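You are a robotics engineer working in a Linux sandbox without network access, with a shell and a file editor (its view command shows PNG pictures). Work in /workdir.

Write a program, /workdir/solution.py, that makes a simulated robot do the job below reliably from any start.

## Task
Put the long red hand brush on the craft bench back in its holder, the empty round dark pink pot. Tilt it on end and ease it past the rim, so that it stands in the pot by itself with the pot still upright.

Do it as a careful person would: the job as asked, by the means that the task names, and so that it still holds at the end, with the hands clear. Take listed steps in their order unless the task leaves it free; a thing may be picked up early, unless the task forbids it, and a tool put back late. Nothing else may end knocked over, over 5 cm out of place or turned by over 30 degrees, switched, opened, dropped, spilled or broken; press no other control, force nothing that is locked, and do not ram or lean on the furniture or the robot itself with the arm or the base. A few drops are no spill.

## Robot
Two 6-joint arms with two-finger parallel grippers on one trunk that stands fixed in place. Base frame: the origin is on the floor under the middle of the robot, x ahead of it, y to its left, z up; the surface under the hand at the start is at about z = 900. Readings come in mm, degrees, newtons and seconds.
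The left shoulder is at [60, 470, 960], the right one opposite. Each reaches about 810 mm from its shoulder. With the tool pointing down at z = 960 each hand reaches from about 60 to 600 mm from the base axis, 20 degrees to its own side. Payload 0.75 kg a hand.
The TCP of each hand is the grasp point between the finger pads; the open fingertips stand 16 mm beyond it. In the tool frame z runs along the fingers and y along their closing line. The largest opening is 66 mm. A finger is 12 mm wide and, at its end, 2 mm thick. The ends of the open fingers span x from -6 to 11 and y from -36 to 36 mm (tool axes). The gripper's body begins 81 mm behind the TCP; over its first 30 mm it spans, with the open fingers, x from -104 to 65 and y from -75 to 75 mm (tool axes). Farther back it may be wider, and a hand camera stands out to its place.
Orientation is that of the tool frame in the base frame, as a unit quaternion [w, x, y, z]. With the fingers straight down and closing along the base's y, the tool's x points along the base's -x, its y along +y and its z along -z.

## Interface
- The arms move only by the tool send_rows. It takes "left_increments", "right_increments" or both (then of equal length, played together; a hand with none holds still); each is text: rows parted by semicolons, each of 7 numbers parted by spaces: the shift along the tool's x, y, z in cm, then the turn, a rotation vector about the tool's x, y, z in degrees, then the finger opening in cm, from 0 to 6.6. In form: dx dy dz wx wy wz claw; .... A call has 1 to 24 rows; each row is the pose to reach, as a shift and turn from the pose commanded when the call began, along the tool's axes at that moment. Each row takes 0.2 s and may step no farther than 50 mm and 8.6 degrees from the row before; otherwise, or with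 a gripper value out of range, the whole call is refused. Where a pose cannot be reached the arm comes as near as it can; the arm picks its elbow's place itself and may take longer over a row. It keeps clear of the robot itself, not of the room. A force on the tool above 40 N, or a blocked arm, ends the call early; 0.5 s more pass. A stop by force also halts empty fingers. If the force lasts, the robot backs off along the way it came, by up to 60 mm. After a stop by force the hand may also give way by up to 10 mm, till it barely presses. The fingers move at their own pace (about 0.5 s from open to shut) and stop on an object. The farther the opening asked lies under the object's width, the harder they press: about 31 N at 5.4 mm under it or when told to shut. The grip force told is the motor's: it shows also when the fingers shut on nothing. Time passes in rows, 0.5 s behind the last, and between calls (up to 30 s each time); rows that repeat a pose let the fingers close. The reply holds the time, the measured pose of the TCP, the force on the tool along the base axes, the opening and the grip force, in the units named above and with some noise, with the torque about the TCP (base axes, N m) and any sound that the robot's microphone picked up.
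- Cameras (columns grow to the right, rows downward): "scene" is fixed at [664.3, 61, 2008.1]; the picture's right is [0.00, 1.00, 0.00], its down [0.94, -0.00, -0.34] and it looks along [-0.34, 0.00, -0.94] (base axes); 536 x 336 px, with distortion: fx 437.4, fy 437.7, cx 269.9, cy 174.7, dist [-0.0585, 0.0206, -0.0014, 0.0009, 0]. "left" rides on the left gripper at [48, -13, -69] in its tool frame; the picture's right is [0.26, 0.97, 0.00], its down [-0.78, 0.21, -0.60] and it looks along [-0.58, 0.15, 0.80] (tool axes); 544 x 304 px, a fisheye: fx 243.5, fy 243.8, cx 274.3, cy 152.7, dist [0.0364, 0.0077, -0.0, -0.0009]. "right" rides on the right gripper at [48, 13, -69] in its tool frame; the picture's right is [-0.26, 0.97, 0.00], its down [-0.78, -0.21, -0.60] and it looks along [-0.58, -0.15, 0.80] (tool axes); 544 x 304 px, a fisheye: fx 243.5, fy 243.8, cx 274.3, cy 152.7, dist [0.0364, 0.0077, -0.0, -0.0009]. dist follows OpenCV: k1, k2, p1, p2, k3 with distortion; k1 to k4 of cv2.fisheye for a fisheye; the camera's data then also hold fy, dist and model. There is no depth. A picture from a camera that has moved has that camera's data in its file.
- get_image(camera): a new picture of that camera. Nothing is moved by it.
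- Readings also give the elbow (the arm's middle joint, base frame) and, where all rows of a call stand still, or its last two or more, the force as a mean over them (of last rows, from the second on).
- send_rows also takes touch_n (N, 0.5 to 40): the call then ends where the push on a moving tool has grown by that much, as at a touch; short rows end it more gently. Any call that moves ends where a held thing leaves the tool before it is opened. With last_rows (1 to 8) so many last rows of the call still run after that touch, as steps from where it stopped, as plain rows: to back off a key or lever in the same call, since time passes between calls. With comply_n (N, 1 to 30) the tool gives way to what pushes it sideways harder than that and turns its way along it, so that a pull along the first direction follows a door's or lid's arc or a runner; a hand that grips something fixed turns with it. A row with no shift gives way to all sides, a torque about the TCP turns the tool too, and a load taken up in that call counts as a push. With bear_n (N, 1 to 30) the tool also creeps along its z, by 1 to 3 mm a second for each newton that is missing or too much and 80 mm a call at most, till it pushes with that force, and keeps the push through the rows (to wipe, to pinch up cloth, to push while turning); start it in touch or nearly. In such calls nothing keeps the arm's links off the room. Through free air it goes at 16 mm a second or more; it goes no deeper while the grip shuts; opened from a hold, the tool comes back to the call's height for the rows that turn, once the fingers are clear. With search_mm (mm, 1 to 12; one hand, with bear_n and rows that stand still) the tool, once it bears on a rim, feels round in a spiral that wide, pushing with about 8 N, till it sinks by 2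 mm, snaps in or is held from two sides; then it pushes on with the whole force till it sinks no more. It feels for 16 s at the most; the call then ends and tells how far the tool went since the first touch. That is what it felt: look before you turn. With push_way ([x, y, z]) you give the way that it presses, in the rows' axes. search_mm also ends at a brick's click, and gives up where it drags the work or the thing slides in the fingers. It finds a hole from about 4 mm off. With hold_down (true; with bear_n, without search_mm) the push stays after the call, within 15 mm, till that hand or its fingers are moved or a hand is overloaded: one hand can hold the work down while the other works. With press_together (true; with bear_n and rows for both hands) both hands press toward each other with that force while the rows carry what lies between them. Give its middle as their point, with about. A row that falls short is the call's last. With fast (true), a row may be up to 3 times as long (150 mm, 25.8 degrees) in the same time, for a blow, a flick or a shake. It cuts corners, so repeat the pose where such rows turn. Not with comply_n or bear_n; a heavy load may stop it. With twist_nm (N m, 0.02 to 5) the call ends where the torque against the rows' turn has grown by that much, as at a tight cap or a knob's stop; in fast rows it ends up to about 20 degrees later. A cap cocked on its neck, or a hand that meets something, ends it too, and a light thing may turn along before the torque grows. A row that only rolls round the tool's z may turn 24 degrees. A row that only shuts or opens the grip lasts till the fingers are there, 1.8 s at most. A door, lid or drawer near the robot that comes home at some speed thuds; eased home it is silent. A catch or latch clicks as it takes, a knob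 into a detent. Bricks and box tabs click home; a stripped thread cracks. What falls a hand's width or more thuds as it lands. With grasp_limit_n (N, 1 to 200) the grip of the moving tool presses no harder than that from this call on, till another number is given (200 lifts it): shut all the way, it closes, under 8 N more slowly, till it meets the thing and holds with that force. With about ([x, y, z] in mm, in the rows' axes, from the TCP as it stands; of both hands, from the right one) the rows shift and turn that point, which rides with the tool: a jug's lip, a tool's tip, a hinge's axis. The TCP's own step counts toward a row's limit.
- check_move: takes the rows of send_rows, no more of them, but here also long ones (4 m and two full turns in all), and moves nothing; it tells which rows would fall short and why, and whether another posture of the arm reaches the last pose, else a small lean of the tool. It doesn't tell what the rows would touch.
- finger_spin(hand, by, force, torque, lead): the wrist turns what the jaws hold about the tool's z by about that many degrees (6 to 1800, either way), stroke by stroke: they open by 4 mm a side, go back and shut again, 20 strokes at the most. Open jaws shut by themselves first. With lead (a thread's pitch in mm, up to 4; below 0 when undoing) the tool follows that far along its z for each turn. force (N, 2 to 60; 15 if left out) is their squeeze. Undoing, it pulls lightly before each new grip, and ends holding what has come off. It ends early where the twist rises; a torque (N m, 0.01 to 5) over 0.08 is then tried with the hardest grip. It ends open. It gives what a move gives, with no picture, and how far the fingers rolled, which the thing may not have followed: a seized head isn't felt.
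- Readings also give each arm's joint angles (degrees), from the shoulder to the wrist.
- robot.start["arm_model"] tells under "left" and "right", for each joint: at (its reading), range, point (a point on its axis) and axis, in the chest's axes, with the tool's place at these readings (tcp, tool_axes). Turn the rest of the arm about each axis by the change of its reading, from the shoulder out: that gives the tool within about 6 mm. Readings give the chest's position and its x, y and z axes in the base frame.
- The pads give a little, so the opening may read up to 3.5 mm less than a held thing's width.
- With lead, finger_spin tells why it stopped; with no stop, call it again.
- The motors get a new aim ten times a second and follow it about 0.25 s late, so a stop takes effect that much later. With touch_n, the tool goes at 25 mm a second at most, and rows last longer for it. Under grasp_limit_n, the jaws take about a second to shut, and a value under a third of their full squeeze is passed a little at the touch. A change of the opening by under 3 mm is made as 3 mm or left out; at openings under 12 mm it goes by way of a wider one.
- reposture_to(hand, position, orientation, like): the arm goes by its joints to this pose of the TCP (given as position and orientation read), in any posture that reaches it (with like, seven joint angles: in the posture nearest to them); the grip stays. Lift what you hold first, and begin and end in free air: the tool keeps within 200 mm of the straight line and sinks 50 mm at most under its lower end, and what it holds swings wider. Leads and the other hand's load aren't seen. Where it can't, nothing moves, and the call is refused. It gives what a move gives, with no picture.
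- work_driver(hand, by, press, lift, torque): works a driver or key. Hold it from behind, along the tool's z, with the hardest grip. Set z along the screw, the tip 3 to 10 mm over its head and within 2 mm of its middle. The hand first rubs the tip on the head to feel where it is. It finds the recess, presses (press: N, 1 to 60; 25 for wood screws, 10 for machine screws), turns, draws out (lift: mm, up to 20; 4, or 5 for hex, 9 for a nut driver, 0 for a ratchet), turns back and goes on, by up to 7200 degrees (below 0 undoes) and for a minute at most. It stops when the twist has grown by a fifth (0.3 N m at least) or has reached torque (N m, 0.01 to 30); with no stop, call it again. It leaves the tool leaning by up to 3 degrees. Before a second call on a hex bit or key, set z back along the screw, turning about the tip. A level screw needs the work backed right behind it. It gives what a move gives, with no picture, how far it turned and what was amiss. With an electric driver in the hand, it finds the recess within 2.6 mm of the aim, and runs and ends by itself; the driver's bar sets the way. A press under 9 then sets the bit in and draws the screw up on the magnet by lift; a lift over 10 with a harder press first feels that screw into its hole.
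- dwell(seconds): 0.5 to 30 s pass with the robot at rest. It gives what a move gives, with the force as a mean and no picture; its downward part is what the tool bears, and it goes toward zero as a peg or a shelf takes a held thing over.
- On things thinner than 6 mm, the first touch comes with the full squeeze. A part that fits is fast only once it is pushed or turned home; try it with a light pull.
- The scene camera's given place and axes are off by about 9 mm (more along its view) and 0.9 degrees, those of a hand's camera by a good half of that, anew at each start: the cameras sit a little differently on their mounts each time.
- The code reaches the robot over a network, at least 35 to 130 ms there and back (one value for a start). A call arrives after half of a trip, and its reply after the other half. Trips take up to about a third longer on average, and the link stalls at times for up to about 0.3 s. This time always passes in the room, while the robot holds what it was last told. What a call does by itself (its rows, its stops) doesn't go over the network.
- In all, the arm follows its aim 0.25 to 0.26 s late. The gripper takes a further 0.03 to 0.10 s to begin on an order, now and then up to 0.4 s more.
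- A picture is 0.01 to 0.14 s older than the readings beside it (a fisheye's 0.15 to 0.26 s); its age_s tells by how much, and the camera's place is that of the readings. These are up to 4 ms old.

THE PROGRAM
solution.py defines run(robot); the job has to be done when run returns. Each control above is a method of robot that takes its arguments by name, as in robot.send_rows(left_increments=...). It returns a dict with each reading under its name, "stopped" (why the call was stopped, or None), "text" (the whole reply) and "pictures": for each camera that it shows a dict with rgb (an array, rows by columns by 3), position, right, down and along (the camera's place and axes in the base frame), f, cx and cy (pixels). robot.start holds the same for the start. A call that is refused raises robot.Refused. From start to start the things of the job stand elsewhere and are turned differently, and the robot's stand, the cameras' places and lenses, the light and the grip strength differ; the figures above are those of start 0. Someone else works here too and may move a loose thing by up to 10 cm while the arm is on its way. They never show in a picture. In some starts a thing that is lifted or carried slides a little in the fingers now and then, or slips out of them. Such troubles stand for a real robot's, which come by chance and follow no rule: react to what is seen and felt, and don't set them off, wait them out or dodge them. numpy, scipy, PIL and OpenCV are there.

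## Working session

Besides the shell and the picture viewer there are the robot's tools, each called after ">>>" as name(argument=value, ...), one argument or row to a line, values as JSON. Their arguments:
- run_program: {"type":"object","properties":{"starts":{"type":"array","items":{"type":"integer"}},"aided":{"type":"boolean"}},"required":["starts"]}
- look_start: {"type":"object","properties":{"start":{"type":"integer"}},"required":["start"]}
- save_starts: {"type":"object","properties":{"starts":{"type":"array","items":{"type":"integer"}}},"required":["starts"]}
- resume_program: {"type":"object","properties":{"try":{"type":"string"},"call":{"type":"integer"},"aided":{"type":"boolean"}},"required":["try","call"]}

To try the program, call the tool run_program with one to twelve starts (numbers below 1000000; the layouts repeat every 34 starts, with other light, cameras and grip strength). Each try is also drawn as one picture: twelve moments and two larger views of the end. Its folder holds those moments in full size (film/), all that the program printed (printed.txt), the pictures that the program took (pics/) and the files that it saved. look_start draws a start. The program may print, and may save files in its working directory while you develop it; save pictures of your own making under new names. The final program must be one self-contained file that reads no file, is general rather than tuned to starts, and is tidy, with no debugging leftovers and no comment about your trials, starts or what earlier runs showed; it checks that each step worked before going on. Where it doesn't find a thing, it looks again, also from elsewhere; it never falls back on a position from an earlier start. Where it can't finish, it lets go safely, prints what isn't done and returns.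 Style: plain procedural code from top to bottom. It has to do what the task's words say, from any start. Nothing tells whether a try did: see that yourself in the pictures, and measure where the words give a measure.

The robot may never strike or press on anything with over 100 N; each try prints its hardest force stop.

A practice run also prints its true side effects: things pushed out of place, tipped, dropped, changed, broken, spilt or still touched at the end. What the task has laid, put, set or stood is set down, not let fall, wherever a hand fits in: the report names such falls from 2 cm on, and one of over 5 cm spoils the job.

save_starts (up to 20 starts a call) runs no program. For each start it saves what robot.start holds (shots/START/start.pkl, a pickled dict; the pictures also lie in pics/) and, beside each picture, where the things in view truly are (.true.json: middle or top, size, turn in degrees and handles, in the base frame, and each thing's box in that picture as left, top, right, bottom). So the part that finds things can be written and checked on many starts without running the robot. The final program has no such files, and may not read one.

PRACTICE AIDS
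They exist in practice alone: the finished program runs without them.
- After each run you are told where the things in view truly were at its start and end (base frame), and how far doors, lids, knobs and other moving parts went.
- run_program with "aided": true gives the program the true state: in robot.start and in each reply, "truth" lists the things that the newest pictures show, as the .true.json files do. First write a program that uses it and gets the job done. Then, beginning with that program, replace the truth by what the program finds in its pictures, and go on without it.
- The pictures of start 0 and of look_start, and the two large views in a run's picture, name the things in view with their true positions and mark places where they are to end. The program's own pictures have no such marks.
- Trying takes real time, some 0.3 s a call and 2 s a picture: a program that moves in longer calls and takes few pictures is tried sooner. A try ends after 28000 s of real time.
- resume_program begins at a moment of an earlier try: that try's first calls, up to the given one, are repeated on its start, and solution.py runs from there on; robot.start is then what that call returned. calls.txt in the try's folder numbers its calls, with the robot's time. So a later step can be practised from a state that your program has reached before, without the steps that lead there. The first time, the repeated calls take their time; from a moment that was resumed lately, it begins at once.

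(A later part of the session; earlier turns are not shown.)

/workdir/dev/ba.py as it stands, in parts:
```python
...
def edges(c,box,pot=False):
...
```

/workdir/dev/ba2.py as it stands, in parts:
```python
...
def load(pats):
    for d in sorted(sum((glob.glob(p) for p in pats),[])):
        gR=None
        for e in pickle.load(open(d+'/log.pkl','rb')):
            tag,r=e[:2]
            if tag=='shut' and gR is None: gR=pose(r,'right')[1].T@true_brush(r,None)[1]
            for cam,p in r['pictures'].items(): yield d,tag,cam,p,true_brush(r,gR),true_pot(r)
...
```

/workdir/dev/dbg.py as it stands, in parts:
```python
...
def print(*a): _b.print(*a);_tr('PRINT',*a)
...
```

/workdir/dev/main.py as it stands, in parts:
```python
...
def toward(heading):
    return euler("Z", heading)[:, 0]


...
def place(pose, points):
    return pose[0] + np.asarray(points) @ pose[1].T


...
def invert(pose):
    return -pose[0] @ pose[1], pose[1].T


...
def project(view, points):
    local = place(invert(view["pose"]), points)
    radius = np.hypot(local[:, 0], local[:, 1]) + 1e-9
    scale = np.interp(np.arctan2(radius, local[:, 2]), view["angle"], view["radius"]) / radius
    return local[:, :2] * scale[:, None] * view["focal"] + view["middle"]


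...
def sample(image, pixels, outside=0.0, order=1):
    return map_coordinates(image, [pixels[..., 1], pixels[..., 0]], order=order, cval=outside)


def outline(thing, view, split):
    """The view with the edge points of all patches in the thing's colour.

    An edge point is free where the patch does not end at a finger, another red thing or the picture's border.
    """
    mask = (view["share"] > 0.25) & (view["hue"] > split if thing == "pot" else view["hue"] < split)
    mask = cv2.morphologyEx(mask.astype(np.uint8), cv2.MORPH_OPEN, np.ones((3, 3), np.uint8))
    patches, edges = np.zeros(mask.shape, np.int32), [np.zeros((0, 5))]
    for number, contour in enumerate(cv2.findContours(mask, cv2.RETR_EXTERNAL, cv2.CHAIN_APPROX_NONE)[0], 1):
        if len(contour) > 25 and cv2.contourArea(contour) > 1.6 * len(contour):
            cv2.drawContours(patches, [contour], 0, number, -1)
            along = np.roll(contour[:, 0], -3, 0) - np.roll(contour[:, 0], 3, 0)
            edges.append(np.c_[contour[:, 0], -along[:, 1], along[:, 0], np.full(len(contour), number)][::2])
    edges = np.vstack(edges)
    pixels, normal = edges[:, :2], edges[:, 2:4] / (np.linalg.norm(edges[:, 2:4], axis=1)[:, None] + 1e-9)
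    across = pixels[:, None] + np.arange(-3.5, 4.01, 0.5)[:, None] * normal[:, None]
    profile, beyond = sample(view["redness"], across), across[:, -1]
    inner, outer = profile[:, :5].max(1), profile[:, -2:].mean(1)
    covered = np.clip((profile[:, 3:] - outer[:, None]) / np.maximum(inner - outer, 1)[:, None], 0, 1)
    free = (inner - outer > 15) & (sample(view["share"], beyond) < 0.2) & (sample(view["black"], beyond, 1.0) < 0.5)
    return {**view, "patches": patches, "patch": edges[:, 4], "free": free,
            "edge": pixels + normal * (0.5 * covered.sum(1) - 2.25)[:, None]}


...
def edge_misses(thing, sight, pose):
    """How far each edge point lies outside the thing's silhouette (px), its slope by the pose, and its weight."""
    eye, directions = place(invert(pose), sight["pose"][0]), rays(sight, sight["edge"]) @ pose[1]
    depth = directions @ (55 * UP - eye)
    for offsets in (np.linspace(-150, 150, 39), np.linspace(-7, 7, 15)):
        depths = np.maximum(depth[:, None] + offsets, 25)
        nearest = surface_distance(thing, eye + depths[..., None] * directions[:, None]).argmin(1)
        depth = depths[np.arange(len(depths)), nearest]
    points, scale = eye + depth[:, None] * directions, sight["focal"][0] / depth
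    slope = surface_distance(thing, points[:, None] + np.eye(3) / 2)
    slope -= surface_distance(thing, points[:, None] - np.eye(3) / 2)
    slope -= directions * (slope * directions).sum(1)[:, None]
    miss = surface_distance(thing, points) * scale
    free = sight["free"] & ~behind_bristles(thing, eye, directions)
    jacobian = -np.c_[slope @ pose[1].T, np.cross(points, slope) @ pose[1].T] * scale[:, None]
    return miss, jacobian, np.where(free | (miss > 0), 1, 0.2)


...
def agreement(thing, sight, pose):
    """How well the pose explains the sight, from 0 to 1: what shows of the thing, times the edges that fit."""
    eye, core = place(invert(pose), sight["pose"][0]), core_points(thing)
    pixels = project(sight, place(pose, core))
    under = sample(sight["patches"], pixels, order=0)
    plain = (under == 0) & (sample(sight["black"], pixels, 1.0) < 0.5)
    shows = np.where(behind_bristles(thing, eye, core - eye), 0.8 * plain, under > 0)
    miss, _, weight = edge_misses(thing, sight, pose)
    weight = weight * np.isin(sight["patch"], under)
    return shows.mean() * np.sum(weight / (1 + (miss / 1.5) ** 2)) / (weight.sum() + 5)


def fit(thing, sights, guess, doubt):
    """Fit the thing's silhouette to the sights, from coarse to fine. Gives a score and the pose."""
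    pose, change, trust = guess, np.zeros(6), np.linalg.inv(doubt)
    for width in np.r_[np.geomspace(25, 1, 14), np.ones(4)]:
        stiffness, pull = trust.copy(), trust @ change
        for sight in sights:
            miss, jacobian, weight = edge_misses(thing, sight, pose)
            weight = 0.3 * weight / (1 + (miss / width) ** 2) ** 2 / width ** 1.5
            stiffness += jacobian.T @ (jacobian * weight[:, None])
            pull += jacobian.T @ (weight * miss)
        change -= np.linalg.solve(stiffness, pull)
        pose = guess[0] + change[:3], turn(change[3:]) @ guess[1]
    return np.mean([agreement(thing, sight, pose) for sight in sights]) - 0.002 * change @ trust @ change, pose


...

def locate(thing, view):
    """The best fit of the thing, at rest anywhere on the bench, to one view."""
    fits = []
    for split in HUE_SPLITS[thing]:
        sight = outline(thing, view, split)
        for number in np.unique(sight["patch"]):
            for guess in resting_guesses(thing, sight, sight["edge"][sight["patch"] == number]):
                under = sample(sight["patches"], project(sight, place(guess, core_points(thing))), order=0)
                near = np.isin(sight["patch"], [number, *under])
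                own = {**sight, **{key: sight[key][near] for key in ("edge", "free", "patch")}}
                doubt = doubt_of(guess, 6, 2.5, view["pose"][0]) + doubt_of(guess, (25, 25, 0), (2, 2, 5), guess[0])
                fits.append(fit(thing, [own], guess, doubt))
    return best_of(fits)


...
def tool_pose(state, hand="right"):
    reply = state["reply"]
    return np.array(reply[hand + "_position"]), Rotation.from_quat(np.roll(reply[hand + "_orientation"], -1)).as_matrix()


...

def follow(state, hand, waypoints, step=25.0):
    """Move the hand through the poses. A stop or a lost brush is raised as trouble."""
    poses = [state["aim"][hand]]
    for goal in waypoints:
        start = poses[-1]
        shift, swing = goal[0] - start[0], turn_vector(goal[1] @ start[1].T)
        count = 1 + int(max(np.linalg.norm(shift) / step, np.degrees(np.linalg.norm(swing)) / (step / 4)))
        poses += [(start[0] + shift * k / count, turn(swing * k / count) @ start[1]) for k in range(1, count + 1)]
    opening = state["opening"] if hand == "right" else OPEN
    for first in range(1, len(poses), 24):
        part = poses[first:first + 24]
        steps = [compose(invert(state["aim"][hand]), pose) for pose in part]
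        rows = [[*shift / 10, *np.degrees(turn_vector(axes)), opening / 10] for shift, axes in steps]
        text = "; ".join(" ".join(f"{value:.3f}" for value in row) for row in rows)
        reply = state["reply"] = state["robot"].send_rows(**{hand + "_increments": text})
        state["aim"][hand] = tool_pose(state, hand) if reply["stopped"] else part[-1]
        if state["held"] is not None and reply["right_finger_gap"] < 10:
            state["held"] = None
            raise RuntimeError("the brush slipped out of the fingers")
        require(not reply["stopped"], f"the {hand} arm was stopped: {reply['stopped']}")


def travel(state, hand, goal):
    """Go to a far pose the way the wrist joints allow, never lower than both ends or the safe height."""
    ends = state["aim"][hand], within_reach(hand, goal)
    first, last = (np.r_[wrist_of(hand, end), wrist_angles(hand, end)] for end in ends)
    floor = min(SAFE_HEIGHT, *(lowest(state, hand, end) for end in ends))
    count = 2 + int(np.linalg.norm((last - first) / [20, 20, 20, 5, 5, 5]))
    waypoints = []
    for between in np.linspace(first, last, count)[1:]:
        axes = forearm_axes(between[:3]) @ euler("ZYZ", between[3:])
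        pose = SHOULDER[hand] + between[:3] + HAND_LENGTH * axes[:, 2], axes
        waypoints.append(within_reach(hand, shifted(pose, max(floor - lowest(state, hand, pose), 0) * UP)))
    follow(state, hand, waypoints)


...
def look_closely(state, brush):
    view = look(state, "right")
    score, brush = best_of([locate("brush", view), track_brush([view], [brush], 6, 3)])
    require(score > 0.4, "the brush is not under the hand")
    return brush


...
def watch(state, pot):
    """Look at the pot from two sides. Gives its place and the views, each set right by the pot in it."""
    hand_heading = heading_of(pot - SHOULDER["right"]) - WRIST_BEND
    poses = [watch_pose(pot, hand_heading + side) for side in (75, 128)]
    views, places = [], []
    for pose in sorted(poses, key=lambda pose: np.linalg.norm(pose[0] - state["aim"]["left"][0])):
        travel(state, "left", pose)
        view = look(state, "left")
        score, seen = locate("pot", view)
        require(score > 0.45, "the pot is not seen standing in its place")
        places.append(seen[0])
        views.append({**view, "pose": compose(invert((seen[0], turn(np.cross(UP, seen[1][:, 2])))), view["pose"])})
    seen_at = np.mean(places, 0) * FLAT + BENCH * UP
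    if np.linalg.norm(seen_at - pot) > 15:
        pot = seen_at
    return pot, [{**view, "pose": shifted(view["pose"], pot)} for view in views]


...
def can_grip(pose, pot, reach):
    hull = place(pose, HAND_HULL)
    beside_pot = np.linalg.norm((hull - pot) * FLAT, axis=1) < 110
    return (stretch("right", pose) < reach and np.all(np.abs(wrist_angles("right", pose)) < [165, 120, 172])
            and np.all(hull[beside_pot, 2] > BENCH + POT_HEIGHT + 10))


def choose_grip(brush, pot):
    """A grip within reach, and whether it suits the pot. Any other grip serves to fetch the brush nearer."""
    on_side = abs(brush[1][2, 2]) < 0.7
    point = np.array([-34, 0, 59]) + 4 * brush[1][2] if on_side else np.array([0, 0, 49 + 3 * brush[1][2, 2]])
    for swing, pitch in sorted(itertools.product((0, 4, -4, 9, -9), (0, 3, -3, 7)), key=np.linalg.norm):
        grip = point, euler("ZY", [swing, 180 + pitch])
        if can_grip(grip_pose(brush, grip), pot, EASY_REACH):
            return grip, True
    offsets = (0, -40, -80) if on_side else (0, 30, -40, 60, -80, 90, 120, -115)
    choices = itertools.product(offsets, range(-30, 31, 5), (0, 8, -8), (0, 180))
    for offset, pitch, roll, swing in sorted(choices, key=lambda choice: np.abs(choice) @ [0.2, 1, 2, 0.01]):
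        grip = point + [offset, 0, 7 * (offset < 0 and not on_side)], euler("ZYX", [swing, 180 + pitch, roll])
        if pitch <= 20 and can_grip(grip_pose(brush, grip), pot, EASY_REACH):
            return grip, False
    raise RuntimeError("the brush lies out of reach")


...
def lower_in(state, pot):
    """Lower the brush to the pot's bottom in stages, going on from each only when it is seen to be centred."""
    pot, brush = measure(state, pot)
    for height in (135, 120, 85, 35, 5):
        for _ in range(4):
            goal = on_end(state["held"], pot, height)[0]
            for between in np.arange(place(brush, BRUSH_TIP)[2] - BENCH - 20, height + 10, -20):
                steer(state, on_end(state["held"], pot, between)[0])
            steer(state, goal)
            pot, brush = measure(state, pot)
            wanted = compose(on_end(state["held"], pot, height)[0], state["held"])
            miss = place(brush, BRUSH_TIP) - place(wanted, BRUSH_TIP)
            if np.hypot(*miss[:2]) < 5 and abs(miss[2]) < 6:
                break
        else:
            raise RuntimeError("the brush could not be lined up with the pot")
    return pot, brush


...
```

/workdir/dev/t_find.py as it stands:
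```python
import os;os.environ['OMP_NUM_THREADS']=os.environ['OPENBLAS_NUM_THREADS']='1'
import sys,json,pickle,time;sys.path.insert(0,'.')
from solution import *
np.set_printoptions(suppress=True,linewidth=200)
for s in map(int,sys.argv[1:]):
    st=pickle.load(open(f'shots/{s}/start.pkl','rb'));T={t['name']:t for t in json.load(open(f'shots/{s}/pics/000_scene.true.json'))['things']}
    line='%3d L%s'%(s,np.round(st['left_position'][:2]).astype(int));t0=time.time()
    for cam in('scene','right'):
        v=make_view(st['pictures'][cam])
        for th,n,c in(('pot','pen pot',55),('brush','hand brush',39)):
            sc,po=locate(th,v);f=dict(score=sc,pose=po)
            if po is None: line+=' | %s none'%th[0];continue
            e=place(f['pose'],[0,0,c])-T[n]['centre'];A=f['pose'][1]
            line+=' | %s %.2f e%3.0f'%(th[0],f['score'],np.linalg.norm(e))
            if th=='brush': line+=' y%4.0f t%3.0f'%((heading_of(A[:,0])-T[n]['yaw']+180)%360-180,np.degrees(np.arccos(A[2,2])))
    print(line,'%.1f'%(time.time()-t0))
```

View /workdir/dev/m1.png

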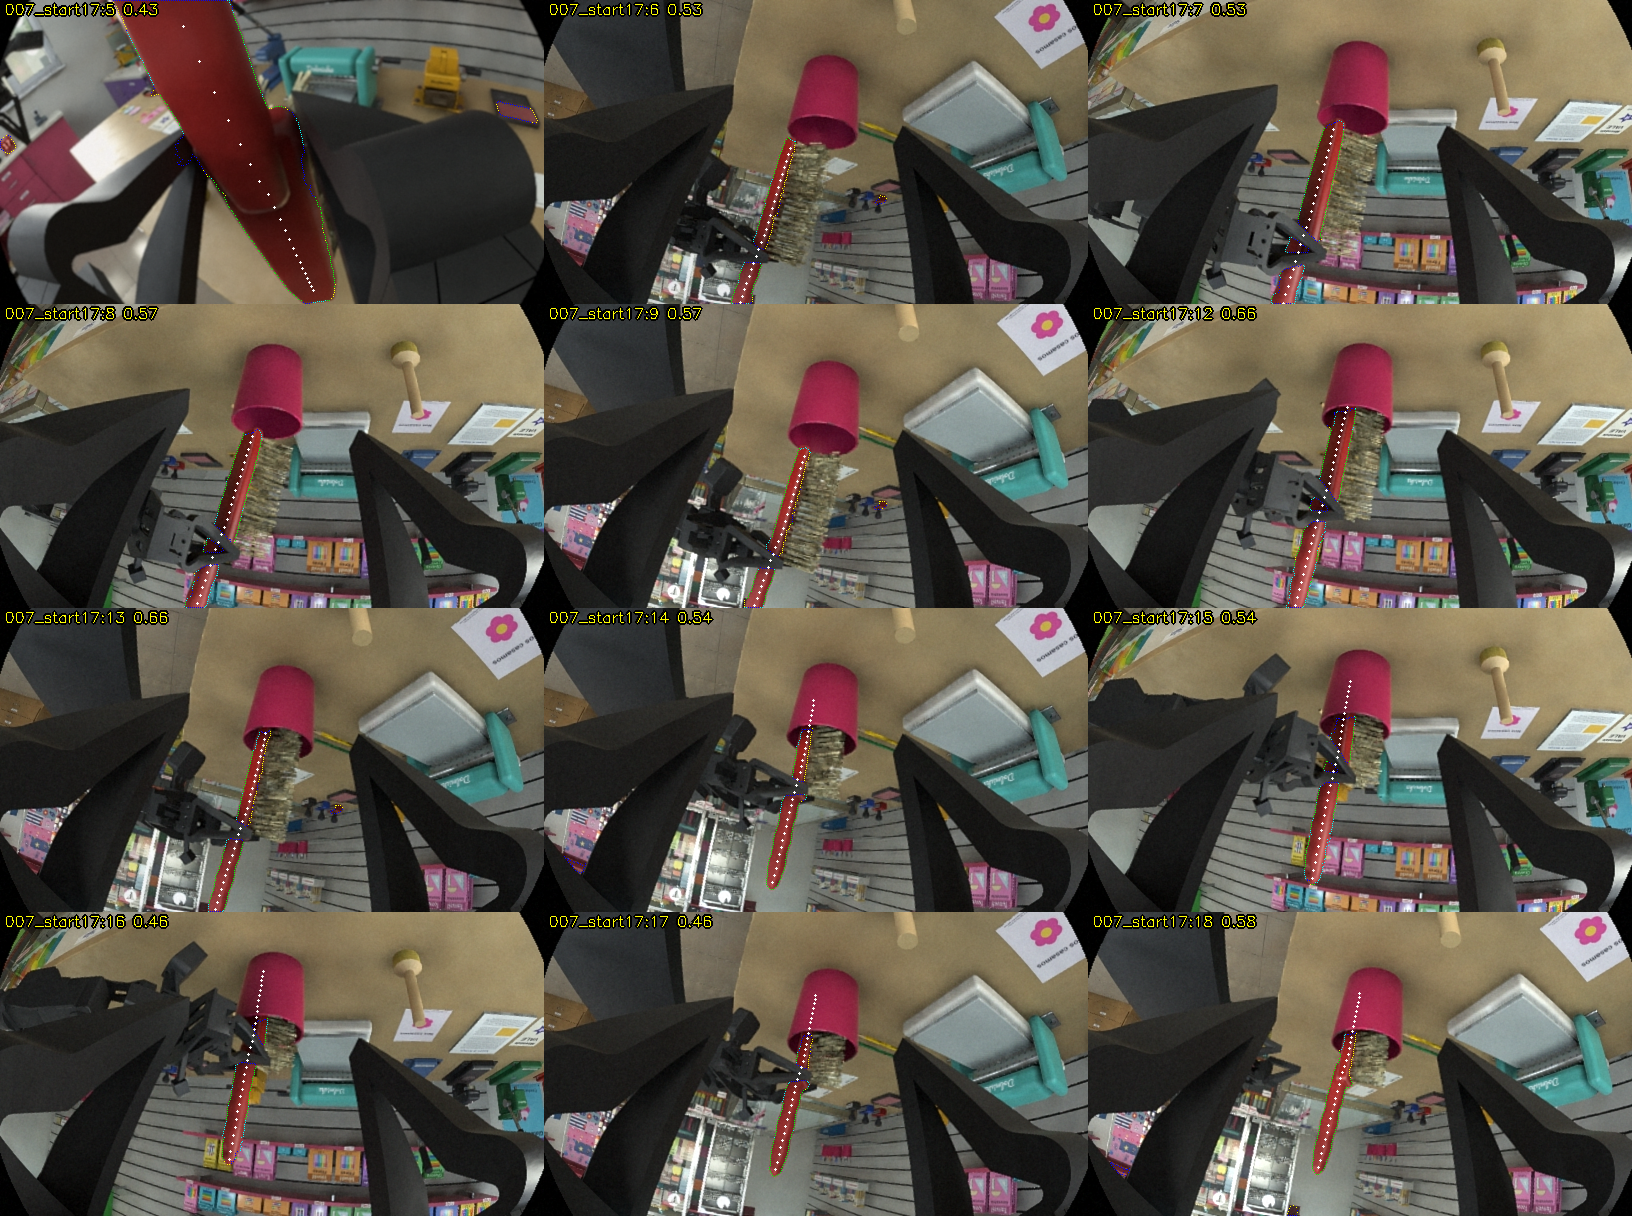

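```bash
cd /workdir; python - <<'EOF'
s=open('dev/main.py').read()
def rep(a,b):
    global s
    assert s.count(a)==1,(s.count(a),a)
    s=s.replace(a,b)
rep('''    An edge point is free where the patch does not end at a finger, another red thing or the picture's border.
''','''    An edge point is hidden where the patch ends at the robot or the picture's border, and free where it ends
    neither there nor at another red thing.
''')
rep('''    free = (inner - outer > 15) & (sample(view["share"], beyond) < 0.2) & (sample(view["black"], beyond, 1.0) < 0.5)
    return {**view, "patches": patches, "patch": edges[:, 4], "free": free,
''','''    hidden = sample(view["black"], beyond, 1.0) > 0.5
    free = ~hidden & (inner - outer > 15) & (sample(view["share"], beyond) < 0.2)
    return {**view, "patches": patches, "patch": edges[:, 4], "hidden": hidden, "free": free,
''')
rep('''its slope by the pose, and its weight."""''','''its slope by the pose, and if it is free."""''')
rep('''    return miss, jacobian, np.where(free | (miss > 0), 1, 0.2)''','''    return miss, jacobian, free''')
rep('''    miss, _, weight = edge_misses(thing, sight, pose)
    weight = weight * np.isin(sight["patch"], under)
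    return shows.mean() * np.sum(weight / (1 + (miss / 1.5) ** 2)) / (weight.sum() + 5)
''','''    miss, _, free = edge_misses(thing, sight, pose)
    excused = (sight["hidden"] | (free != sight["free"])) & (miss < 1.5)
    weight = np.isin(sight["patch"], under) * np.where(excused, 0.2, 1)
    return shows.mean() * np.sum(weight * (free | excused) / (1 + (miss / 1.5) ** 2)) / (weight.sum() + 5)
''')
rep('''            miss, jacobian, weight = edge_misses(thing, sight, pose)
            weight = 0.3 * weight / (1 + (miss / width) ** 2) ** 2 / width ** 1.5''','''            miss, jacobian, free = edge_misses(thing, sight, pose)
            weight = np.where(free | (miss > 0), 0.3, 0.06) / (1 + (miss / width) ** 2) ** 2 / width ** 1.5''')
rep('("edge", "free", "patch")','("edge", "hidden", "free", "patch")')
rep('''def locate(thing, view):
    """The best fit of the thing, at rest anywhere on the bench, to one view."""''','''def locate(thing, view, around=None):
    """The best fit of the thing to one view, at rest on the bench: anywhere, or not far from a given place."""''')
rep('''                under = sample(sight["patches"], project(sight, place(guess''','''                if around is not None and np.linalg.norm(guess[0] - around) > 220:
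                    continue
                under = sample(sight["patches"], project(sight, place(guess''')
rep('locate("brush", view), track','locate("brush", view, brush[0]), track')
rep('locate("pot", view)','locate("pot", view, pot)')
rep('''    choices = itertools.product(offsets, range(-30, 31, 5), (0, 8, -8), (0, 180))''','''    choices = itertools.product(offsets, range(-25, 21, 5), (0, 8, -8), (0, 180))''')
rep('[0.2, 1, 2, 0.01]','[0.4, 1, 2, 0.01]')
rep('''        if pitch <= 20 and can_grip(''','''        faces_brush = offset * toward(swing)[0] <= 0
        if faces_brush and can_grip(''')
rep('(135, 120, 85, 35, 5)','(130, 85, 35, 5)')
rep('''    count = 2 + int(np.linalg.norm((last - first) / [20, 20, 20, 5, 5, 5]))''','''    count = 2 + int(np.linalg.norm((last - first) / [25, 25, 25, 7, 7, 7]))''')
rep('step=25.0','step=32.0')
open('dev/main.py','w').write(s)
EOF
cat dev/main.py dev/dbg.py > solution.py; sed -i 's/from solution import/sys.path.insert(0,"dev");from main import/' dev/t_find.py; (python dev/t_find.py $(seq 0 19) > /tmp/a.txt & python dev/t_find.py $(seq 20 39) > /tmp/b.txt; wait; cat /tmp/a.txt /tmp/b.txt | cut -c1-4,16-)
```

```text
  0 | p 0.79 e 24 | b 0.94 e 32 y   1 t  2 | p 0.32 e 25 | b 0.84 e 23 y  -0 t  2 2.4
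  1 | p 0.91 e 13 | b 0.72 e 16 y  -0 t  0 | p 0.62 e 27 | b 0.93 e 19 y   3 t  3 3.8
  2 | p 0.71 e 18 | b 0.94 e 15 y   0 t  1 | p 0.47 e 23 | b 0.93 e 12 y  -0 t  1 2.5
  3 | p 0.76 e  8 | b 0.95 e  6 y   0 t  0 | p 0.19 e 15 | b 0.91 e 23 y   1 t  3 2.3
  4 | p 0.73 e 15 | b 0.93 e 15 y  -0 t  0 | p 0.10 e262 | b 0.93 e  5 y   0 t  1 3.8
  5 | p 0.78 e  6 | b 0.93 e  8 y  -0 t  1 | p 0.10 e600 | b 0.75 e 18 y  -4 t  1 2.4
  6 | p 0.86 e  5 | b 0.92 e  3 y   1 t  0 | p 0.41 e 32 | b 0.68 e 27 y   0 t  1 2.8
  7 | p 0.87 e  5 | b 0.94 e  8 y  -1 t  1 | p 0.70 e 27 | b 0.94 e 21 y  -3 t  2 3.6
  8 | p 0.81 e 19 | b 0.92 e 16 y   0 t  0 | p 0.25 e 19 | b 0.90 e 15 y  -0 t  1 2.8
  9 | p 0.80 e 27 | b 0.95 e 25 y  -0 t  0 | p 0.70 e  5 | b 0.62 e  5 y   2 t  0 2.8
 10 | p 0.80 e 19 | b 0.80 e 19 y  -0 t  1 | p 0.09 e 33 | b 0.90 e 15 y   3 t  3 2.3
 11 | p 0.85 e  2 | b 0.94 e  4 y   1 t  1 | p 0.51 e 13 | b 0.94 e 12 y  -0 t  2 2.7
 12 | p 0.88 e  3 | b 0.74 e  3 y   0 t  0 | p 0.09 e547 | b 0.93 e 10 y   0 t  0 3.9
 13 | p 0.84 e 22 | b 0.93 e 22 y  -1 t  0 | p 0.05 e518 | b 0.39 e276 y 177 t 89 1.3
 14 | p 0.86 e 12 | b 0.56 e 13 y   1 t  0 | p 0.09 e588 | b 0.73 e  9 y  -4 t  1 3.2
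 15 | p 0.81 e 37 | b 0.94 e 38 y  -0 t  1 | p 0.91 e 23 | b 0.92 e 12 y  -3 t  0 2.7
 16 | p 0.86 e 26 | b 0.94 e 29 y  -1 t  0 | p 0.09 e568 | b 0.92 e 23 y  -5 t  1 3.4
 17 | p 0.84 e 12 | b 0.90 e  8 y   0 t  0 | p 0.06 e551 | b 0.84 e 32 y  -1 t  1 2.1
 18 | p 0.82 e  5 | b 0.94 e  8 y  -1 t  0 | p 0.50 e 25 | b 0.90 e 22 y  -1 t  1 3.6
 19 | p 0.85 e  8 | b 0.93 e 11 y   0 t  0 | p 0.25 e 12 | b 0.75 e 23 y  -1 t  2 3.1
 20 | p 0.87 e 25 | b 0.91 e 26 y  -0 t  1 | p 0.07 e546 | b 0.94 e  2 y  -2 t  0 2.5
 21 | p 0.76 e  8 | b 0.69 e  3 y  -2 t  0 | p 0.68 e 35 | b 0.96 e 22 y  -0 t  3 3.2
 22 | p 0.88 e 15 | b 0.92 e 13 y  -0 t  0 | p 0.47 e 13 | b 0.95 e 12 y  -0 t  1 3.0
 23 | p 0.78 e 39 | b 0.94 e 45 y   0 t  1 | p 0.05 e604 | b 0.92 e 31 y   5 t  3 2.3
 24 | p 0.80 e 13 | b 0.94 e 13 y  -0 t  1 | p 0.07 e568 | b 0.53 e 19 y   1 t  3 2.2
 25 | p 0.90 e 31 | b 0.92 e 35 y   0 t  1 | p 0.17 e 41 | b 0.94 e 32 y   3 t  4 2.9
 26 | p 0.82 e  9 | b 0.95 e 11 y  -1 t  0 | p 0.06 e577 | b 0.23 e138 y-174 t 90 1.8
 27 | p 0.81 e 13 | b 0.93 e 15 y   1 t  1 | p 0.06 e527 | b 0.81 e 12 y  -1 t  1 2.7
 28 | p 0.84 e 16 | b 0.59 e 14 y  -0 t  0 | p 0.10 e612 | b 0.90 e 19 y  -1 t  2 3.3
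 29 | p 0.90 e 16 | b 0.88 e 17 y  -1 t  0 | p 0.63 e 14 | b 0.85 e 13 y  -2 t  2 2.6
 30 | p 0.85 e 11 | b 0.93 e 11 y  -1 t  0 | p 0.91 e 12 | b 0.94 e 23 y   4 t  3 3.3
 31 | p 0.79 e 13 | b 0.94 e 12 y   1 t  1 | p 0.33 e  8 | b 0.95 e 10 y   2 t  1 2.6
 32 | p 0.85 e  2 | b 0.90 e  5 y  -0 t  1 | p 0.08 e597 | b 0.70 e 46 y  -2 t  2 4.6
 33 | p 0.87 e 12 | b 0.93 e 17 y   2 t  1 | p 0.06 e541 | b 0.37 e385 y  98 t 90 2.5
 34 | p 0.80 e  5 | b 0.67 e 11 y   0 t  1 | p 0.41 e 22 | b 0.91 e 21 y  -1 t  2 3.2
 35 | p 0.86 e 20 | b 0.94 e 19 y   1 t  0 | p 0.92 e 31 | b 0.88 e 23 y   2 t  2 2.4
 36 | p 0.80 e 13 | b 0.94 e 17 y  -0 t  1 | p 0.09 e588 | b 0.93 e 24 y  -0 t  3 2.1
 37 | p 0.80 e 21 | b 0.95 e 29 y  -1 t  1 | p 0.04 e374 | b 0.33 e167 y-179 t179 1.8
 38 | p 0.84 e 10 | b 0.92 e 10 y  -0 t  0 | p none | b none 0.8
 39 | p 0.69 e  4 | b 0.95 e  2 y   0 t  0 | p 0.08 e594 | b 0.72 e 14 y  -3 t  1 1.8
```

>>> run_program(
  starts=[0,4,33,7,23,2],
  aided=true,
)

```text
start 0: the program ran to its end; ended at 131 s after 88 calls; force stops 0; side effects: none; picture: runs/008_start0/film.png
truly, at the start (base frame, mm): hand brush middle [442.0, -303.0, 939.0], turned 58.0 degrees; pen pot middle [450.0, 50.0, 955.0], turned 180.0 degrees; paint dauber middle [430.0, 250.0, 955.0], turned 180.0 degrees
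truly, at the end (base frame, mm): hand brush middle [442.0, 48.0, 1046.0], turned -127.0 degrees; pen pot middle [451.0, 49.0, 955.0], turned -180.0 degrees; paint dauber middle [430.0, 250.0, 955.0], turned 180.0 degrees; blunt yellow pencil middle [642.0, -38.0, 903.0], turned -90.0 degrees; blunt green pencil middle [642.0, -68.0, 903.0], turned -90.0 degrees; embossing mill bed middle [710.0, 130.0, 935.0], slid to 0.0 (shut 0.0, open 220.0)
truly, parts that move: stamp drawer slides from 0 (shut) to 396 (open) mm: 0 at the start, 0 to 0 on the way, 0 at the end; embossing mill bed slides from 0 (shut) to 220 (open) mm: 0 at the start, 0 to 0 on the way, 0 at the end; embossing mill crank turns from 0 (shut) to 720 (open) degrees: 0 at the start, 0 to 0 on the way, 0 at the end
Done: the brush stands in the pot.

start 4: the program ran to its end; ended at 140 s after 91 calls; force stops 0; side effects: none; picture: runs/008_start4/film.png
truly, at the start (base frame, mm): hand brush middle [625.0, -137.0, 939.0], turned -172.0 degrees; pen pot middle [450.0, 50.0, 955.0], turned -180.0 degrees; paint dauber middle [430.0, 250.0, 955.0], turned 180.0 degrees
truly, at the end (base frame, mm): hand brush middle [443.0, 45.0, 1046.0], turned -155.0 degrees; pen pot middle [450.0, 50.0, 955.0], turned 180.0 degrees; paint dauber middle [430.0, 250.0, 955.0], turned 180.0 degrees; blunt yellow pencil middle [643.0, -38.0, 903.0], turned -90.0 degrees; blunt green pencil middle [643.0, -68.0, 903.0], turned -90.0 degrees; embossing mill bed middle [710.0, 130.0, 935.0], slid to 0.0 (shut 0.0, open 220.0); lecture notes middle [660.0, 525.0, 903.0], turned -90.0 degrees
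truly, parts that move: shavings tray slides from 0 (shut) to 70 (open) mm: 0 at the start, 0 to 0 on the way, 0 at the end; embossing mill crank turns from 0 (shut) to 720 (open) degrees: 0 at the start, 0 to 0 on the way, 0 at the end; embossing mill bed slides from 0 (shut) to 220 (open) mm: 0 at the start, 0 to 0 on the way, 0 at the end; sharpener crank turns from 0 (shut) to 360 (open) degrees: 0 at the start, 0 to 0 on the way, 0 at the end; stamp drawer slides from 0 (shut) to 396 (open) mm: 0 at the start, 0 to 0 on the way, 0 at the end
Done: the brush stands in the pot.

start 33: the program ran to its end; ended at 239 s after 166 calls; force stops 0; side effects: pen pot tipped; pen pot was pushed out of place; picture: runs/008_start33/film.png
truly, at the start (base frame, mm): hand brush middle [534.0, -118.0, 939.0], turned -178.0 degrees; pen pot middle [450.0, 100.0, 955.0], turned -180.0 degrees; paint dauber middle [430.0, 300.0, 955.0], turned 180.0 degrees; wedding card middle [635.0, 380.0, 900.0], turned -89.0 degrees; box of staples middle [455.0, -710.0, 831.0], turned -89.0 degrees; parcel label middle [650.0, -430.0, 900.0], turned -90.0 degrees
truly, at the end (base frame, mm): hand brush middle [357.0, -30.0, 934.0], turned 67.0 degrees; pen pot middle [396.0, 61.0, 947.0], turned 162.0 degrees; paint dauber middle [430.0, 300.0, 955.0], turned 180.0 degrees; wedding card middle [635.0, 380.0, 900.0], turned -89.0 degrees
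truly, parts that move: embossing mill crank turns from 0 (shut) to 720 (open) degrees: 0 at the start, 0 to 0 on the way, 0 at the end; embossing mill bed slides from 0 (shut) to 220 (open) mm: 0 at the start, 0 to 0 on the way, 0 at the end; stamp drawer slides from 0 (shut) to 396 (open) mm: 0 at the start, 0 to 0 on the way, 0 at the end; shavings tray slides from 0 (shut) to 70 (open) mm: 0 at the start, 0 to 0 on the way, 0 at the end; sharpener crank turns from 0 (shut) to 360 (open) degrees: 0 at the start, 0 to 0 on the way, 0 at the end
Trouble: the pot is not seen standing in its place
Trouble: the pot was not found on the bench
Trouble: the pot was not found on the bench
Trouble: the pot was not found on the bench
Trouble: the pot was not found on the bench
Not done: the brush does not stand in the pot.

start 7: the program ran to its end; ended at 137 s after 94 calls; force stops 0; side effects: none; picture: runs/008_start7/film.png
truly, at the start (base frame, mm): hand brush middle [409.0, -201.0, 939.0], turned -154.0 degrees; pen pot middle [400.0, 150.0, 955.0], turned 180.0 degrees; paint dauber middle [380.0, 350.0, 955.0], turned 180.0 degrees; wedding card middle [585.0, 430.0, 900.0], turned -89.0 degrees
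truly, at the end (base frame, mm): hand brush middle [394.0, 146.0, 1046.0], turned -129.0 degrees; pen pot middle [400.0, 150.0, 955.0], turned 180.0 degrees; paint dauber middle [380.0, 350.0, 955.0], turned 180.0 degrees; blunt yellow pencil middle [593.0, 62.0, 903.0], turned -90.0 degrees; blunt green pencil middle [593.0, 32.0, 903.0], turned -90.0 degrees; wedding card middle [585.0, 430.0, 900.0], turned -89.0 degrees; embossing mill bed middle [660.0, 230.0, 935.0], slid to 0.0 (shut 0.0, open 220.0); invoice card middle [600.0, -210.0, 900.0], turned -90.0 degrees; lecture notes middle [610.0, 625.0, 903.0], turned -90.0 degrees
truly, parts that move: stamp drawer slides from 0 (shut) to 396 (open) mm: 0 at the start, 0 to 0 on the way, 0 at the end; shavings tray slides from 0 (shut) to 70 (open) mm: 0 at the start, 0 to 0 on the way, 0 at the end; embossing mill bed slides from 0 (shut) to 220 (open) mm: 0 at the start, 0 to 0 on the way, 0 at the end; embossing mill crank turns from 0 (shut) to 720 (open) degrees: 0 at the start, 0 to 0 on the way, 0 at the end
Done: the brush stands in the pot.

start 23: the program ran to its end; ended at 288 s after 183 calls; force stops 0; side effects: none; picture: runs/008_start23/film.png
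truly, at the start (base frame, mm): hand brush middle [494.0, -166.0, 939.0], turned 83.0 degrees; pen pot middle [450.0, 50.0, 955.0], turned 180.0 degrees; paint dauber middle [430.0, 250.0, 955.0], turned 180.0 degrees
truly, at the end (base frame, mm): hand brush middle [446.0, 57.0, 1046.0], turned 120.0 degrees; pen pot middle [450.0, 50.0, 955.0], turned 180.0 degrees; paint dauber middle [430.0, 250.0, 955.0], turned 180.0 degrees; blunt yellow pencil middle [642.0, -38.0, 903.0], turned -90.0 degrees; blunt green pencil middle [642.0, -68.0, 903.0], turned -90.0 degrees; embossing mill bed middle [710.0, 130.0, 935.0], slid to 0.0 (shut 0.0, open 220.0); lecture notes middle [660.0, 525.0, 903.0], turned -90.0 degrees; wedding card middle [635.0, 330.0, 900.0], turned -89.0 degrees
truly, parts that move: stamp drawer slides from 0 (shut) to 396 (open) mm: 0 at the start, 0 to 0 on the way, 0 at the end; shavings tray slides from 0 (shut) to 70 (open) mm: 0 at the start, 0 to 0 on the way, 0 at the end; embossing mill crank turns from 0 (shut) to 720 (open) degrees: 0 at the start, 0 to 0 on the way, 0 at the end; embossing mill bed slides from 0 (shut) to 220 (open) mm: 0 at the start, 0 to 0 on the way, 0 at the end; sharpener crank turns from 0 (shut) to 360 (open) degrees: 0 at the start, 0 to 0 on the way, 0 at the end
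Trouble: the brush could not be lined up with the pot
Trouble: the brush slipped out of the fingers
Done: the brush stands in the pot.

start 2: the program ran to its end; ended at 177 s after 120 calls; force stops 0; side effects: none; picture: runs/008_start2/film.png
truly, at the start (base frame, mm): hand brush middle [545.0, -191.0, 939.0], turned -109.0 degrees; pen pot middle [450.0, 100.0, 955.0], turned 180.0 degrees; paint dauber middle [430.0, 300.0, 955.0], turned 180.0 degrees
truly, at the end (base frame, mm): hand brush middle [444.0, 93.0, 1046.0], turned -147.0 degrees; pen pot middle [450.0, 100.0, 955.0], turned -180.0 degrees; paint dauber middle [430.0, 300.0, 955.0], turned 180.0 degrees; blunt yellow pencil middle [643.0, 12.0, 903.0], turned -90.0 degrees; blunt green pencil middle [642.0, -18.0, 903.0], turned -90.0 degrees; embossing mill bed middle [710.0, 180.0, 935.0], slid to 0.0 (shut 0.0, open 220.0); wedding card middle [635.0, 380.0, 900.0], turned -89.0 degrees
truly, parts that move: stamp drawer slides from 0 (shut) to 396 (open) mm: 0 at the start, 0 to 0 on the way, 0 at the end; shavings tray slides from 0 (shut) to 70 (open) mm: 0 at the start, 0 to 0 on the way, 0 at the end; sharpener crank turns from 0 (shut) to 360 (open) degrees: 0 at the start, 0 to 0 on the way, 0 at the end; embossing mill bed slides from 0 (shut) to 220 (open) mm: 0 at the start, 0 to 0 on the way, 0 at the end; embossing mill crank turns from 0 (shut) to 720 (open) degrees: 0 at the start, 0 to 0 on the way, 0 at the end
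Done: the brush stands in the pot.
```

```bash
cd /workdir; cat > dev/hand.py <<'EOF'
import sys,glob,pickle;sys.path.insert(0,'/workdir/dev')
from main import *
np.set_printoptions(suppress=True,linewidth=200)
for d in sorted(sum((glob.glob('/workdir/runs/'+p) for p in sys.argv[1:]),[])):
    print(d);last=None;st='';n=0
    for e in pickle.load(open(d+'/log.pkl','rb')):
        if e[0]=='enter': st=e[1]
        if e[0] in('move','pic'): n+=1
        if e[0]=='move':
            r=e[2];T={t['name']:t for t in r['truth']}
            if 'hand brush' not in T: continue
            b=T['hand brush'];inv=invert(tool_pose({'reply':r}));c=place(inv,b['centre']);h=place(inv,b['handles'][0])-c
            piv=np.degrees(np.arctan2(-h[2],h[0]))-15.8;P=np.array(T['pen pot']['centre']) if 'pen pot' in T else (last[5:8] if last is not None else np.zeros(3))
            held=r['right_finger_gap']<42
            cur=np.r_[c if held else b['centre'],piv*held,r['right_finger_gap']*3,P*2]
            if 'pen pot' not in T and last is not None: cur[5:]=last[5:]
            if last is None or abs(cur-last).max()>3.5:
                print('  %3d %5.1f %-12s'%(n,r['time'],st),'gap',r['right_finger_gap'],'F',r['right_grip_force'],'inhand',c.round(1) if held else '','piv %.1f'%piv if held else '','B',b['centre'],b['tilt'],'P',cur[5:]/2);last=cur
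EOF
python dev/hand.py 008_start33 008_start23; python dev/acc.py 008_start33 008_start23 008_start0
```

```text
/workdir/runs/008_start23
    1   0.8              gap 66.0 F 0.1 inhand   B [494.0, -166.0, 939.0] 0 P [450.  50. 955.]
   16  20.8 pick_up      gap 34.8 F 32.7 inhand [ 1.9  1.7 10.5] piv -0.1 B [497.0, -167.0, 939.0] 0 P [450.  50. 955.]
   19  30.7 turn_on_end  gap 34.7 F 33.0 inhand [-8.4 14.9 12.2] piv 2.4 B [386.0, -111.0, 1172.0] 85 P [450.  50. 955.]
   57  99.2 set_down     gap 34.1 F 33.4 inhand [ 1.6  1.8 11.9] piv 0.9 B [486.0, -311.0, 1106.0] 6 P [450.  50. 955.]
   67 111.7 let_go       gap 44.1 F 0.5 inhand   B [486.0, -309.0, 939.0] 20 P [450.  50. 955.]
   68 113.0 let_go       gap 65.9 F 0.0 inhand   B [494.0, -312.0, 921.0] 98 P [450.  50. 955.]
   93 146.7 pick_up      gap 21.4 F 32.9 inhand [-42.9  15.1  10.4] piv -16.4 B [494.0, -310.0, 919.0] 92 P [450.  50. 955.]
   96 149.8 pick_up      gap 22.2 F 0.0 inhand [-42.3  14.5  15.5] piv -12.6 B [496.0, -311.0, 941.0] 92 P [450.  50. 955.]
   97 150.9 pick_up      gap 0.0 F 26.0 inhand [-37.1   7.6  43.9] piv -15.3 B [502.0, -317.0, 918.0] 90 P [450.  50. 955.]
   99 153.2 pick_up      gap 66.0 F 0.0 inhand   B [502.0, -317.0, 918.0] 90 P [450.  50. 955.]
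  114 176.3 pick_up      gap 21.4 F 32.6 inhand [-42.7  14.4   6.6] piv -16.9 B [503.0, -317.0, 919.0] 92 P [450.  50. 955.]
  120 188.8 turn_on_end  gap 21.4 F 32.8 inhand [-57.6  25.9  16.4] piv -8.2 B [390.0, -95.0, 1163.0] 78 P [450.  50. 955.]
  130 206.8 measure      gap 21.4 F 33.3 inhand [-55.8  21.8  19.3] piv -6.8 B [443.0, 61.0, 1168.0] 89 P [450.  50. 955.]
  159 248.1 measure      gap 21.4 F 32.7 inhand [-57.9  26.2  18.4] piv -7.9 B [446.0, 55.0, 1112.0] 89 P [450.  50. 955.]
  176 273.3 let_go       gap 31.5 F 0.1 inhand [-58.4  28.4  20.2] piv -8.3 B [446.0, 57.0, 1046.0] 90 P [450.  50. 955.]
  177 274.7 let_go       gap 65.5 F 0.0 inhand   B [446.0, 57.0, 1046.0] 90 P [450.  50. 955.]
/workdir/runs/008_start33
    1   1.0              gap 66.1 F 0.0 inhand   B [534.0, -118.0, 939.0] 0 P [450. 100. 955.]
   21  31.1 pick_up      gap 35.6 F 21.8 inhand [-6.7 -4.3  6.5] piv -19.8 B [534.0, -117.0, 939.0] 0 P [450. 100. 955.]
   22  32.5 pick_up      gap 35.6 F 22.2 inhand [-7.6 -3.8  8.5] piv -11.8 B [535.0, -118.0, 959.0] 8 P [450. 100. 955.]
   31  41.3 set_down     gap 35.6 F 22.2 inhand [-7.8 -2.7  7.8] piv -16.4 B [481.0, -291.0, 948.0] 4 P [450. 100. 955.]
   33  43.7 let_go       gap 45.6 F 0.2 inhand   B [477.0, -291.0, 939.0] 0 P [450. 100. 955.]
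   34  45.1 let_go       gap 65.5 F 0.0 inhand   B [477.0, -291.0, 939.0] 0 P [450. 100. 955.]
   52  76.1 pick_up      gap 33.9 F 22.3 inhand [-1.5 -3.4 10.7] piv 0.2 B [478.0, -291.0, 939.0] 1 P [450. 100. 955.]
   57  87.6 turn_on_end  gap 33.9 F 22.2 inhand [-4.7 -2.2  6.1] piv -2.2 B [414.0, -59.0, 1184.0] 85 P [450. 100. 955.]
  108 171.8 let_go       gap 43.7 F 0.0 inhand   B [445.0, 93.0, 1046.0] 90 P [450. 100. 955.]
  109 173.2 let_go       gap 65.8 F 0.0 inhand   B [445.0, 93.0, 1046.0] 90 P [450. 100. 955.]
  110 176.3 let_go       gap 65.8 F 0.1 inhand   B [355.0, 36.0, 1032.0] 129 P [414.  76. 971.]
  115 184.6 stands_in_pot gap 65.8 F 0.0 inhand   B [374.0, 49.0, 1042.0] 120 P [424.  82. 970.]
  118 190.3 search       gap 65.8 F 0.1 inhand   B [357.0, -30.0, 934.0] 178 P [396.  61. 947.]
/workdir/runs/008_start0
  true [-14.  -13.6 148.2] lean [-0.1  2.8] err [ 0.7 -1.4  1.2] [-0.8  1. ] sc 0.55 [0.94, 0.93] poterr [-4. -5.]
  true [  0.8   1.  126.9] lean [0.5 0. ] err [ 0.3 -2.7  2.1] [-0.6  1.2] sc 0.51 [0.83, 0.81] poterr [-4. -5.]
  true [-2.   5.1 81. ] lean [ 0.4 -1.3] err [ 3.  -3.1  4.1] [-1.   0.9] sc 0.58 [0.57, 0.56] poterr [-4. -5.]
  true [-1.5  5.8 28. ] lean [ 0.4 -1.2] err [ 1.6 -2.6  0.5] [-0.3  1.2] sc 0.47 [0.58, 0.56] poterr [-4. -5.]
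  true [-3.7  2.8 35.9] lean [ 0.7 -1.2] err [ 2.  -4.4  4.2] [-1.1  0.3] sc 0.42 [0.56, 0.57] poterr [-4. -5.]
  true [-0.4  4.8  4. ] lean [0.3 0.6] err [ 0.9  0.  -3. ] [-0.2  1.2] sc 0.45 [0.54, 0.62] poterr [-4. -4.]
/workdir/runs/008_start23
  true [-20.8 -31.9 139.1] lean [ 3.  -7.7] err [ 0.6 -0.6  2.5] [-0.2  1.1] sc 0.45 [0.93, 0.93] poterr [-3. -2.]
  true [ -1.3  -2.1 125.9] lean [ 0.7 -0.3] err [ 1.7 -0.1 -7.8] [-0.3 -0.5] sc 0.45 [0.82, 0.83] poterr [-3. -2.]
  true [  0.5   6.1 138. ] lean [-0.2 -0.7] err [ 0.3 -1.7  3.7] [0.  0.9] sc 0.45 [0.93, 0.86] poterr [-3. -2.]
  true [ -2.9  -2.  120.9] lean [ 1.  -0.2] err [  0.7  -0.  -10.7] [-0.1  0.4] sc 0.48 [0.75, 0.79] poterr [-3. -2.]
  true [ -0.2   0.6 143. ] lean [-0.  -0.4] err [ 2.6  0.8 -1.1] [-0.1 -0. ] sc 0.45 [0.93, 0.9] poterr [-3. -2.]
  true [  7.9 -17.  123.5] lean [-5.1 -9.9] err [ 3.2 -1.6  3.1] [-0.8  0.5] sc 0.48 [0.84, 0.87] poterr [-2. -3.]
  true [ -0.7   7.7 126.9] lean [ 0.4 -0.7] err [ 1.8 -1.5  0.7] [-0.6  0.6] sc 0.46 [0.79, 0.8] poterr [-2. -3.]
  true [ -0.7   0.9 129.9] lean [ 0.5 -0.8] err [ 2.6 -1.2  1. ] [-0.5  0.1] sc 0.44 [0.82, 0.84] poterr [-2. -3.]
  true [-5.7 -2.7 90. ] lean [ 0.7 -0.1] err [ 3.6 -2.7  1.9] [-0.8  0.9] sc 0.55 [0.59, 0.66] poterr [-2. -3.]
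  true [-3.8  6.3 83.9] lean [ 0.9 -2. ] err [ 3.  -3.8  2.4] [-0.8  1.1] sc 0.54 [0.67, 0.6] poterr [-2. -3.]
  true [-2.8  1.  30.9] lean [ 0.8 -1. ] err [ 2.8 -3.6  1. ] [-0.8  1. ] sc 0.45 [0.59, 0.67] poterr [-2. -3.]
  true [-3.   0.2  4. ] lean [ 0.7 -0.1] err [ 3.1 -2.9  3.5] [-0.8  0.6] sc 0.36 [0.68, 0.6] poterr [-2. -3.]
/workdir/runs/008_start33
  true [ -3.6  -3.9 136.8] lean [ 2.  -0.5] err [ 2.  -1.2  3.1] [-0.6  0.9] sc 0.44 [0.91, 0.9] poterr [-14. -15.]
  true [ -3.5   1.9 121.9] lean [ 1.5 -0.5] err [ 2.2 -3.2 -4.3] [-0.2  0.7] sc 0.45 [0.76, 0.74] poterr [-14. -15.]
  true [ -0.3   4.5 137. ] lean [-0.2 -0.8] err [ 1.5 -1.7 -8.3] [-0.1  0.5] sc 0.45 [0.86, 0.87] poterr [-14. -15.]
  true [-4.   0.5 87.9] lean [ 1.2 -0. ] err [ 3.3 -2.   1. ] [-0.8  0.7] sc 0.40 [0.58, 0.57] poterr [-14. -15.]
  true [-3.9 -1.6 29.9] lean [ 1.  -0.1] err [1.8 2.4 4.1] [-0.3 -0.8] sc 0.44 [0.56, 0.57] poterr [-14. -15.]
  true [-2.6 -2.6  3.9] lean [0.5 0.3] err [1.7 0.4 2.7] [-0.2  0.3] sc 0.39 [0.52, 0.57] poterr [-14. -15.]
```

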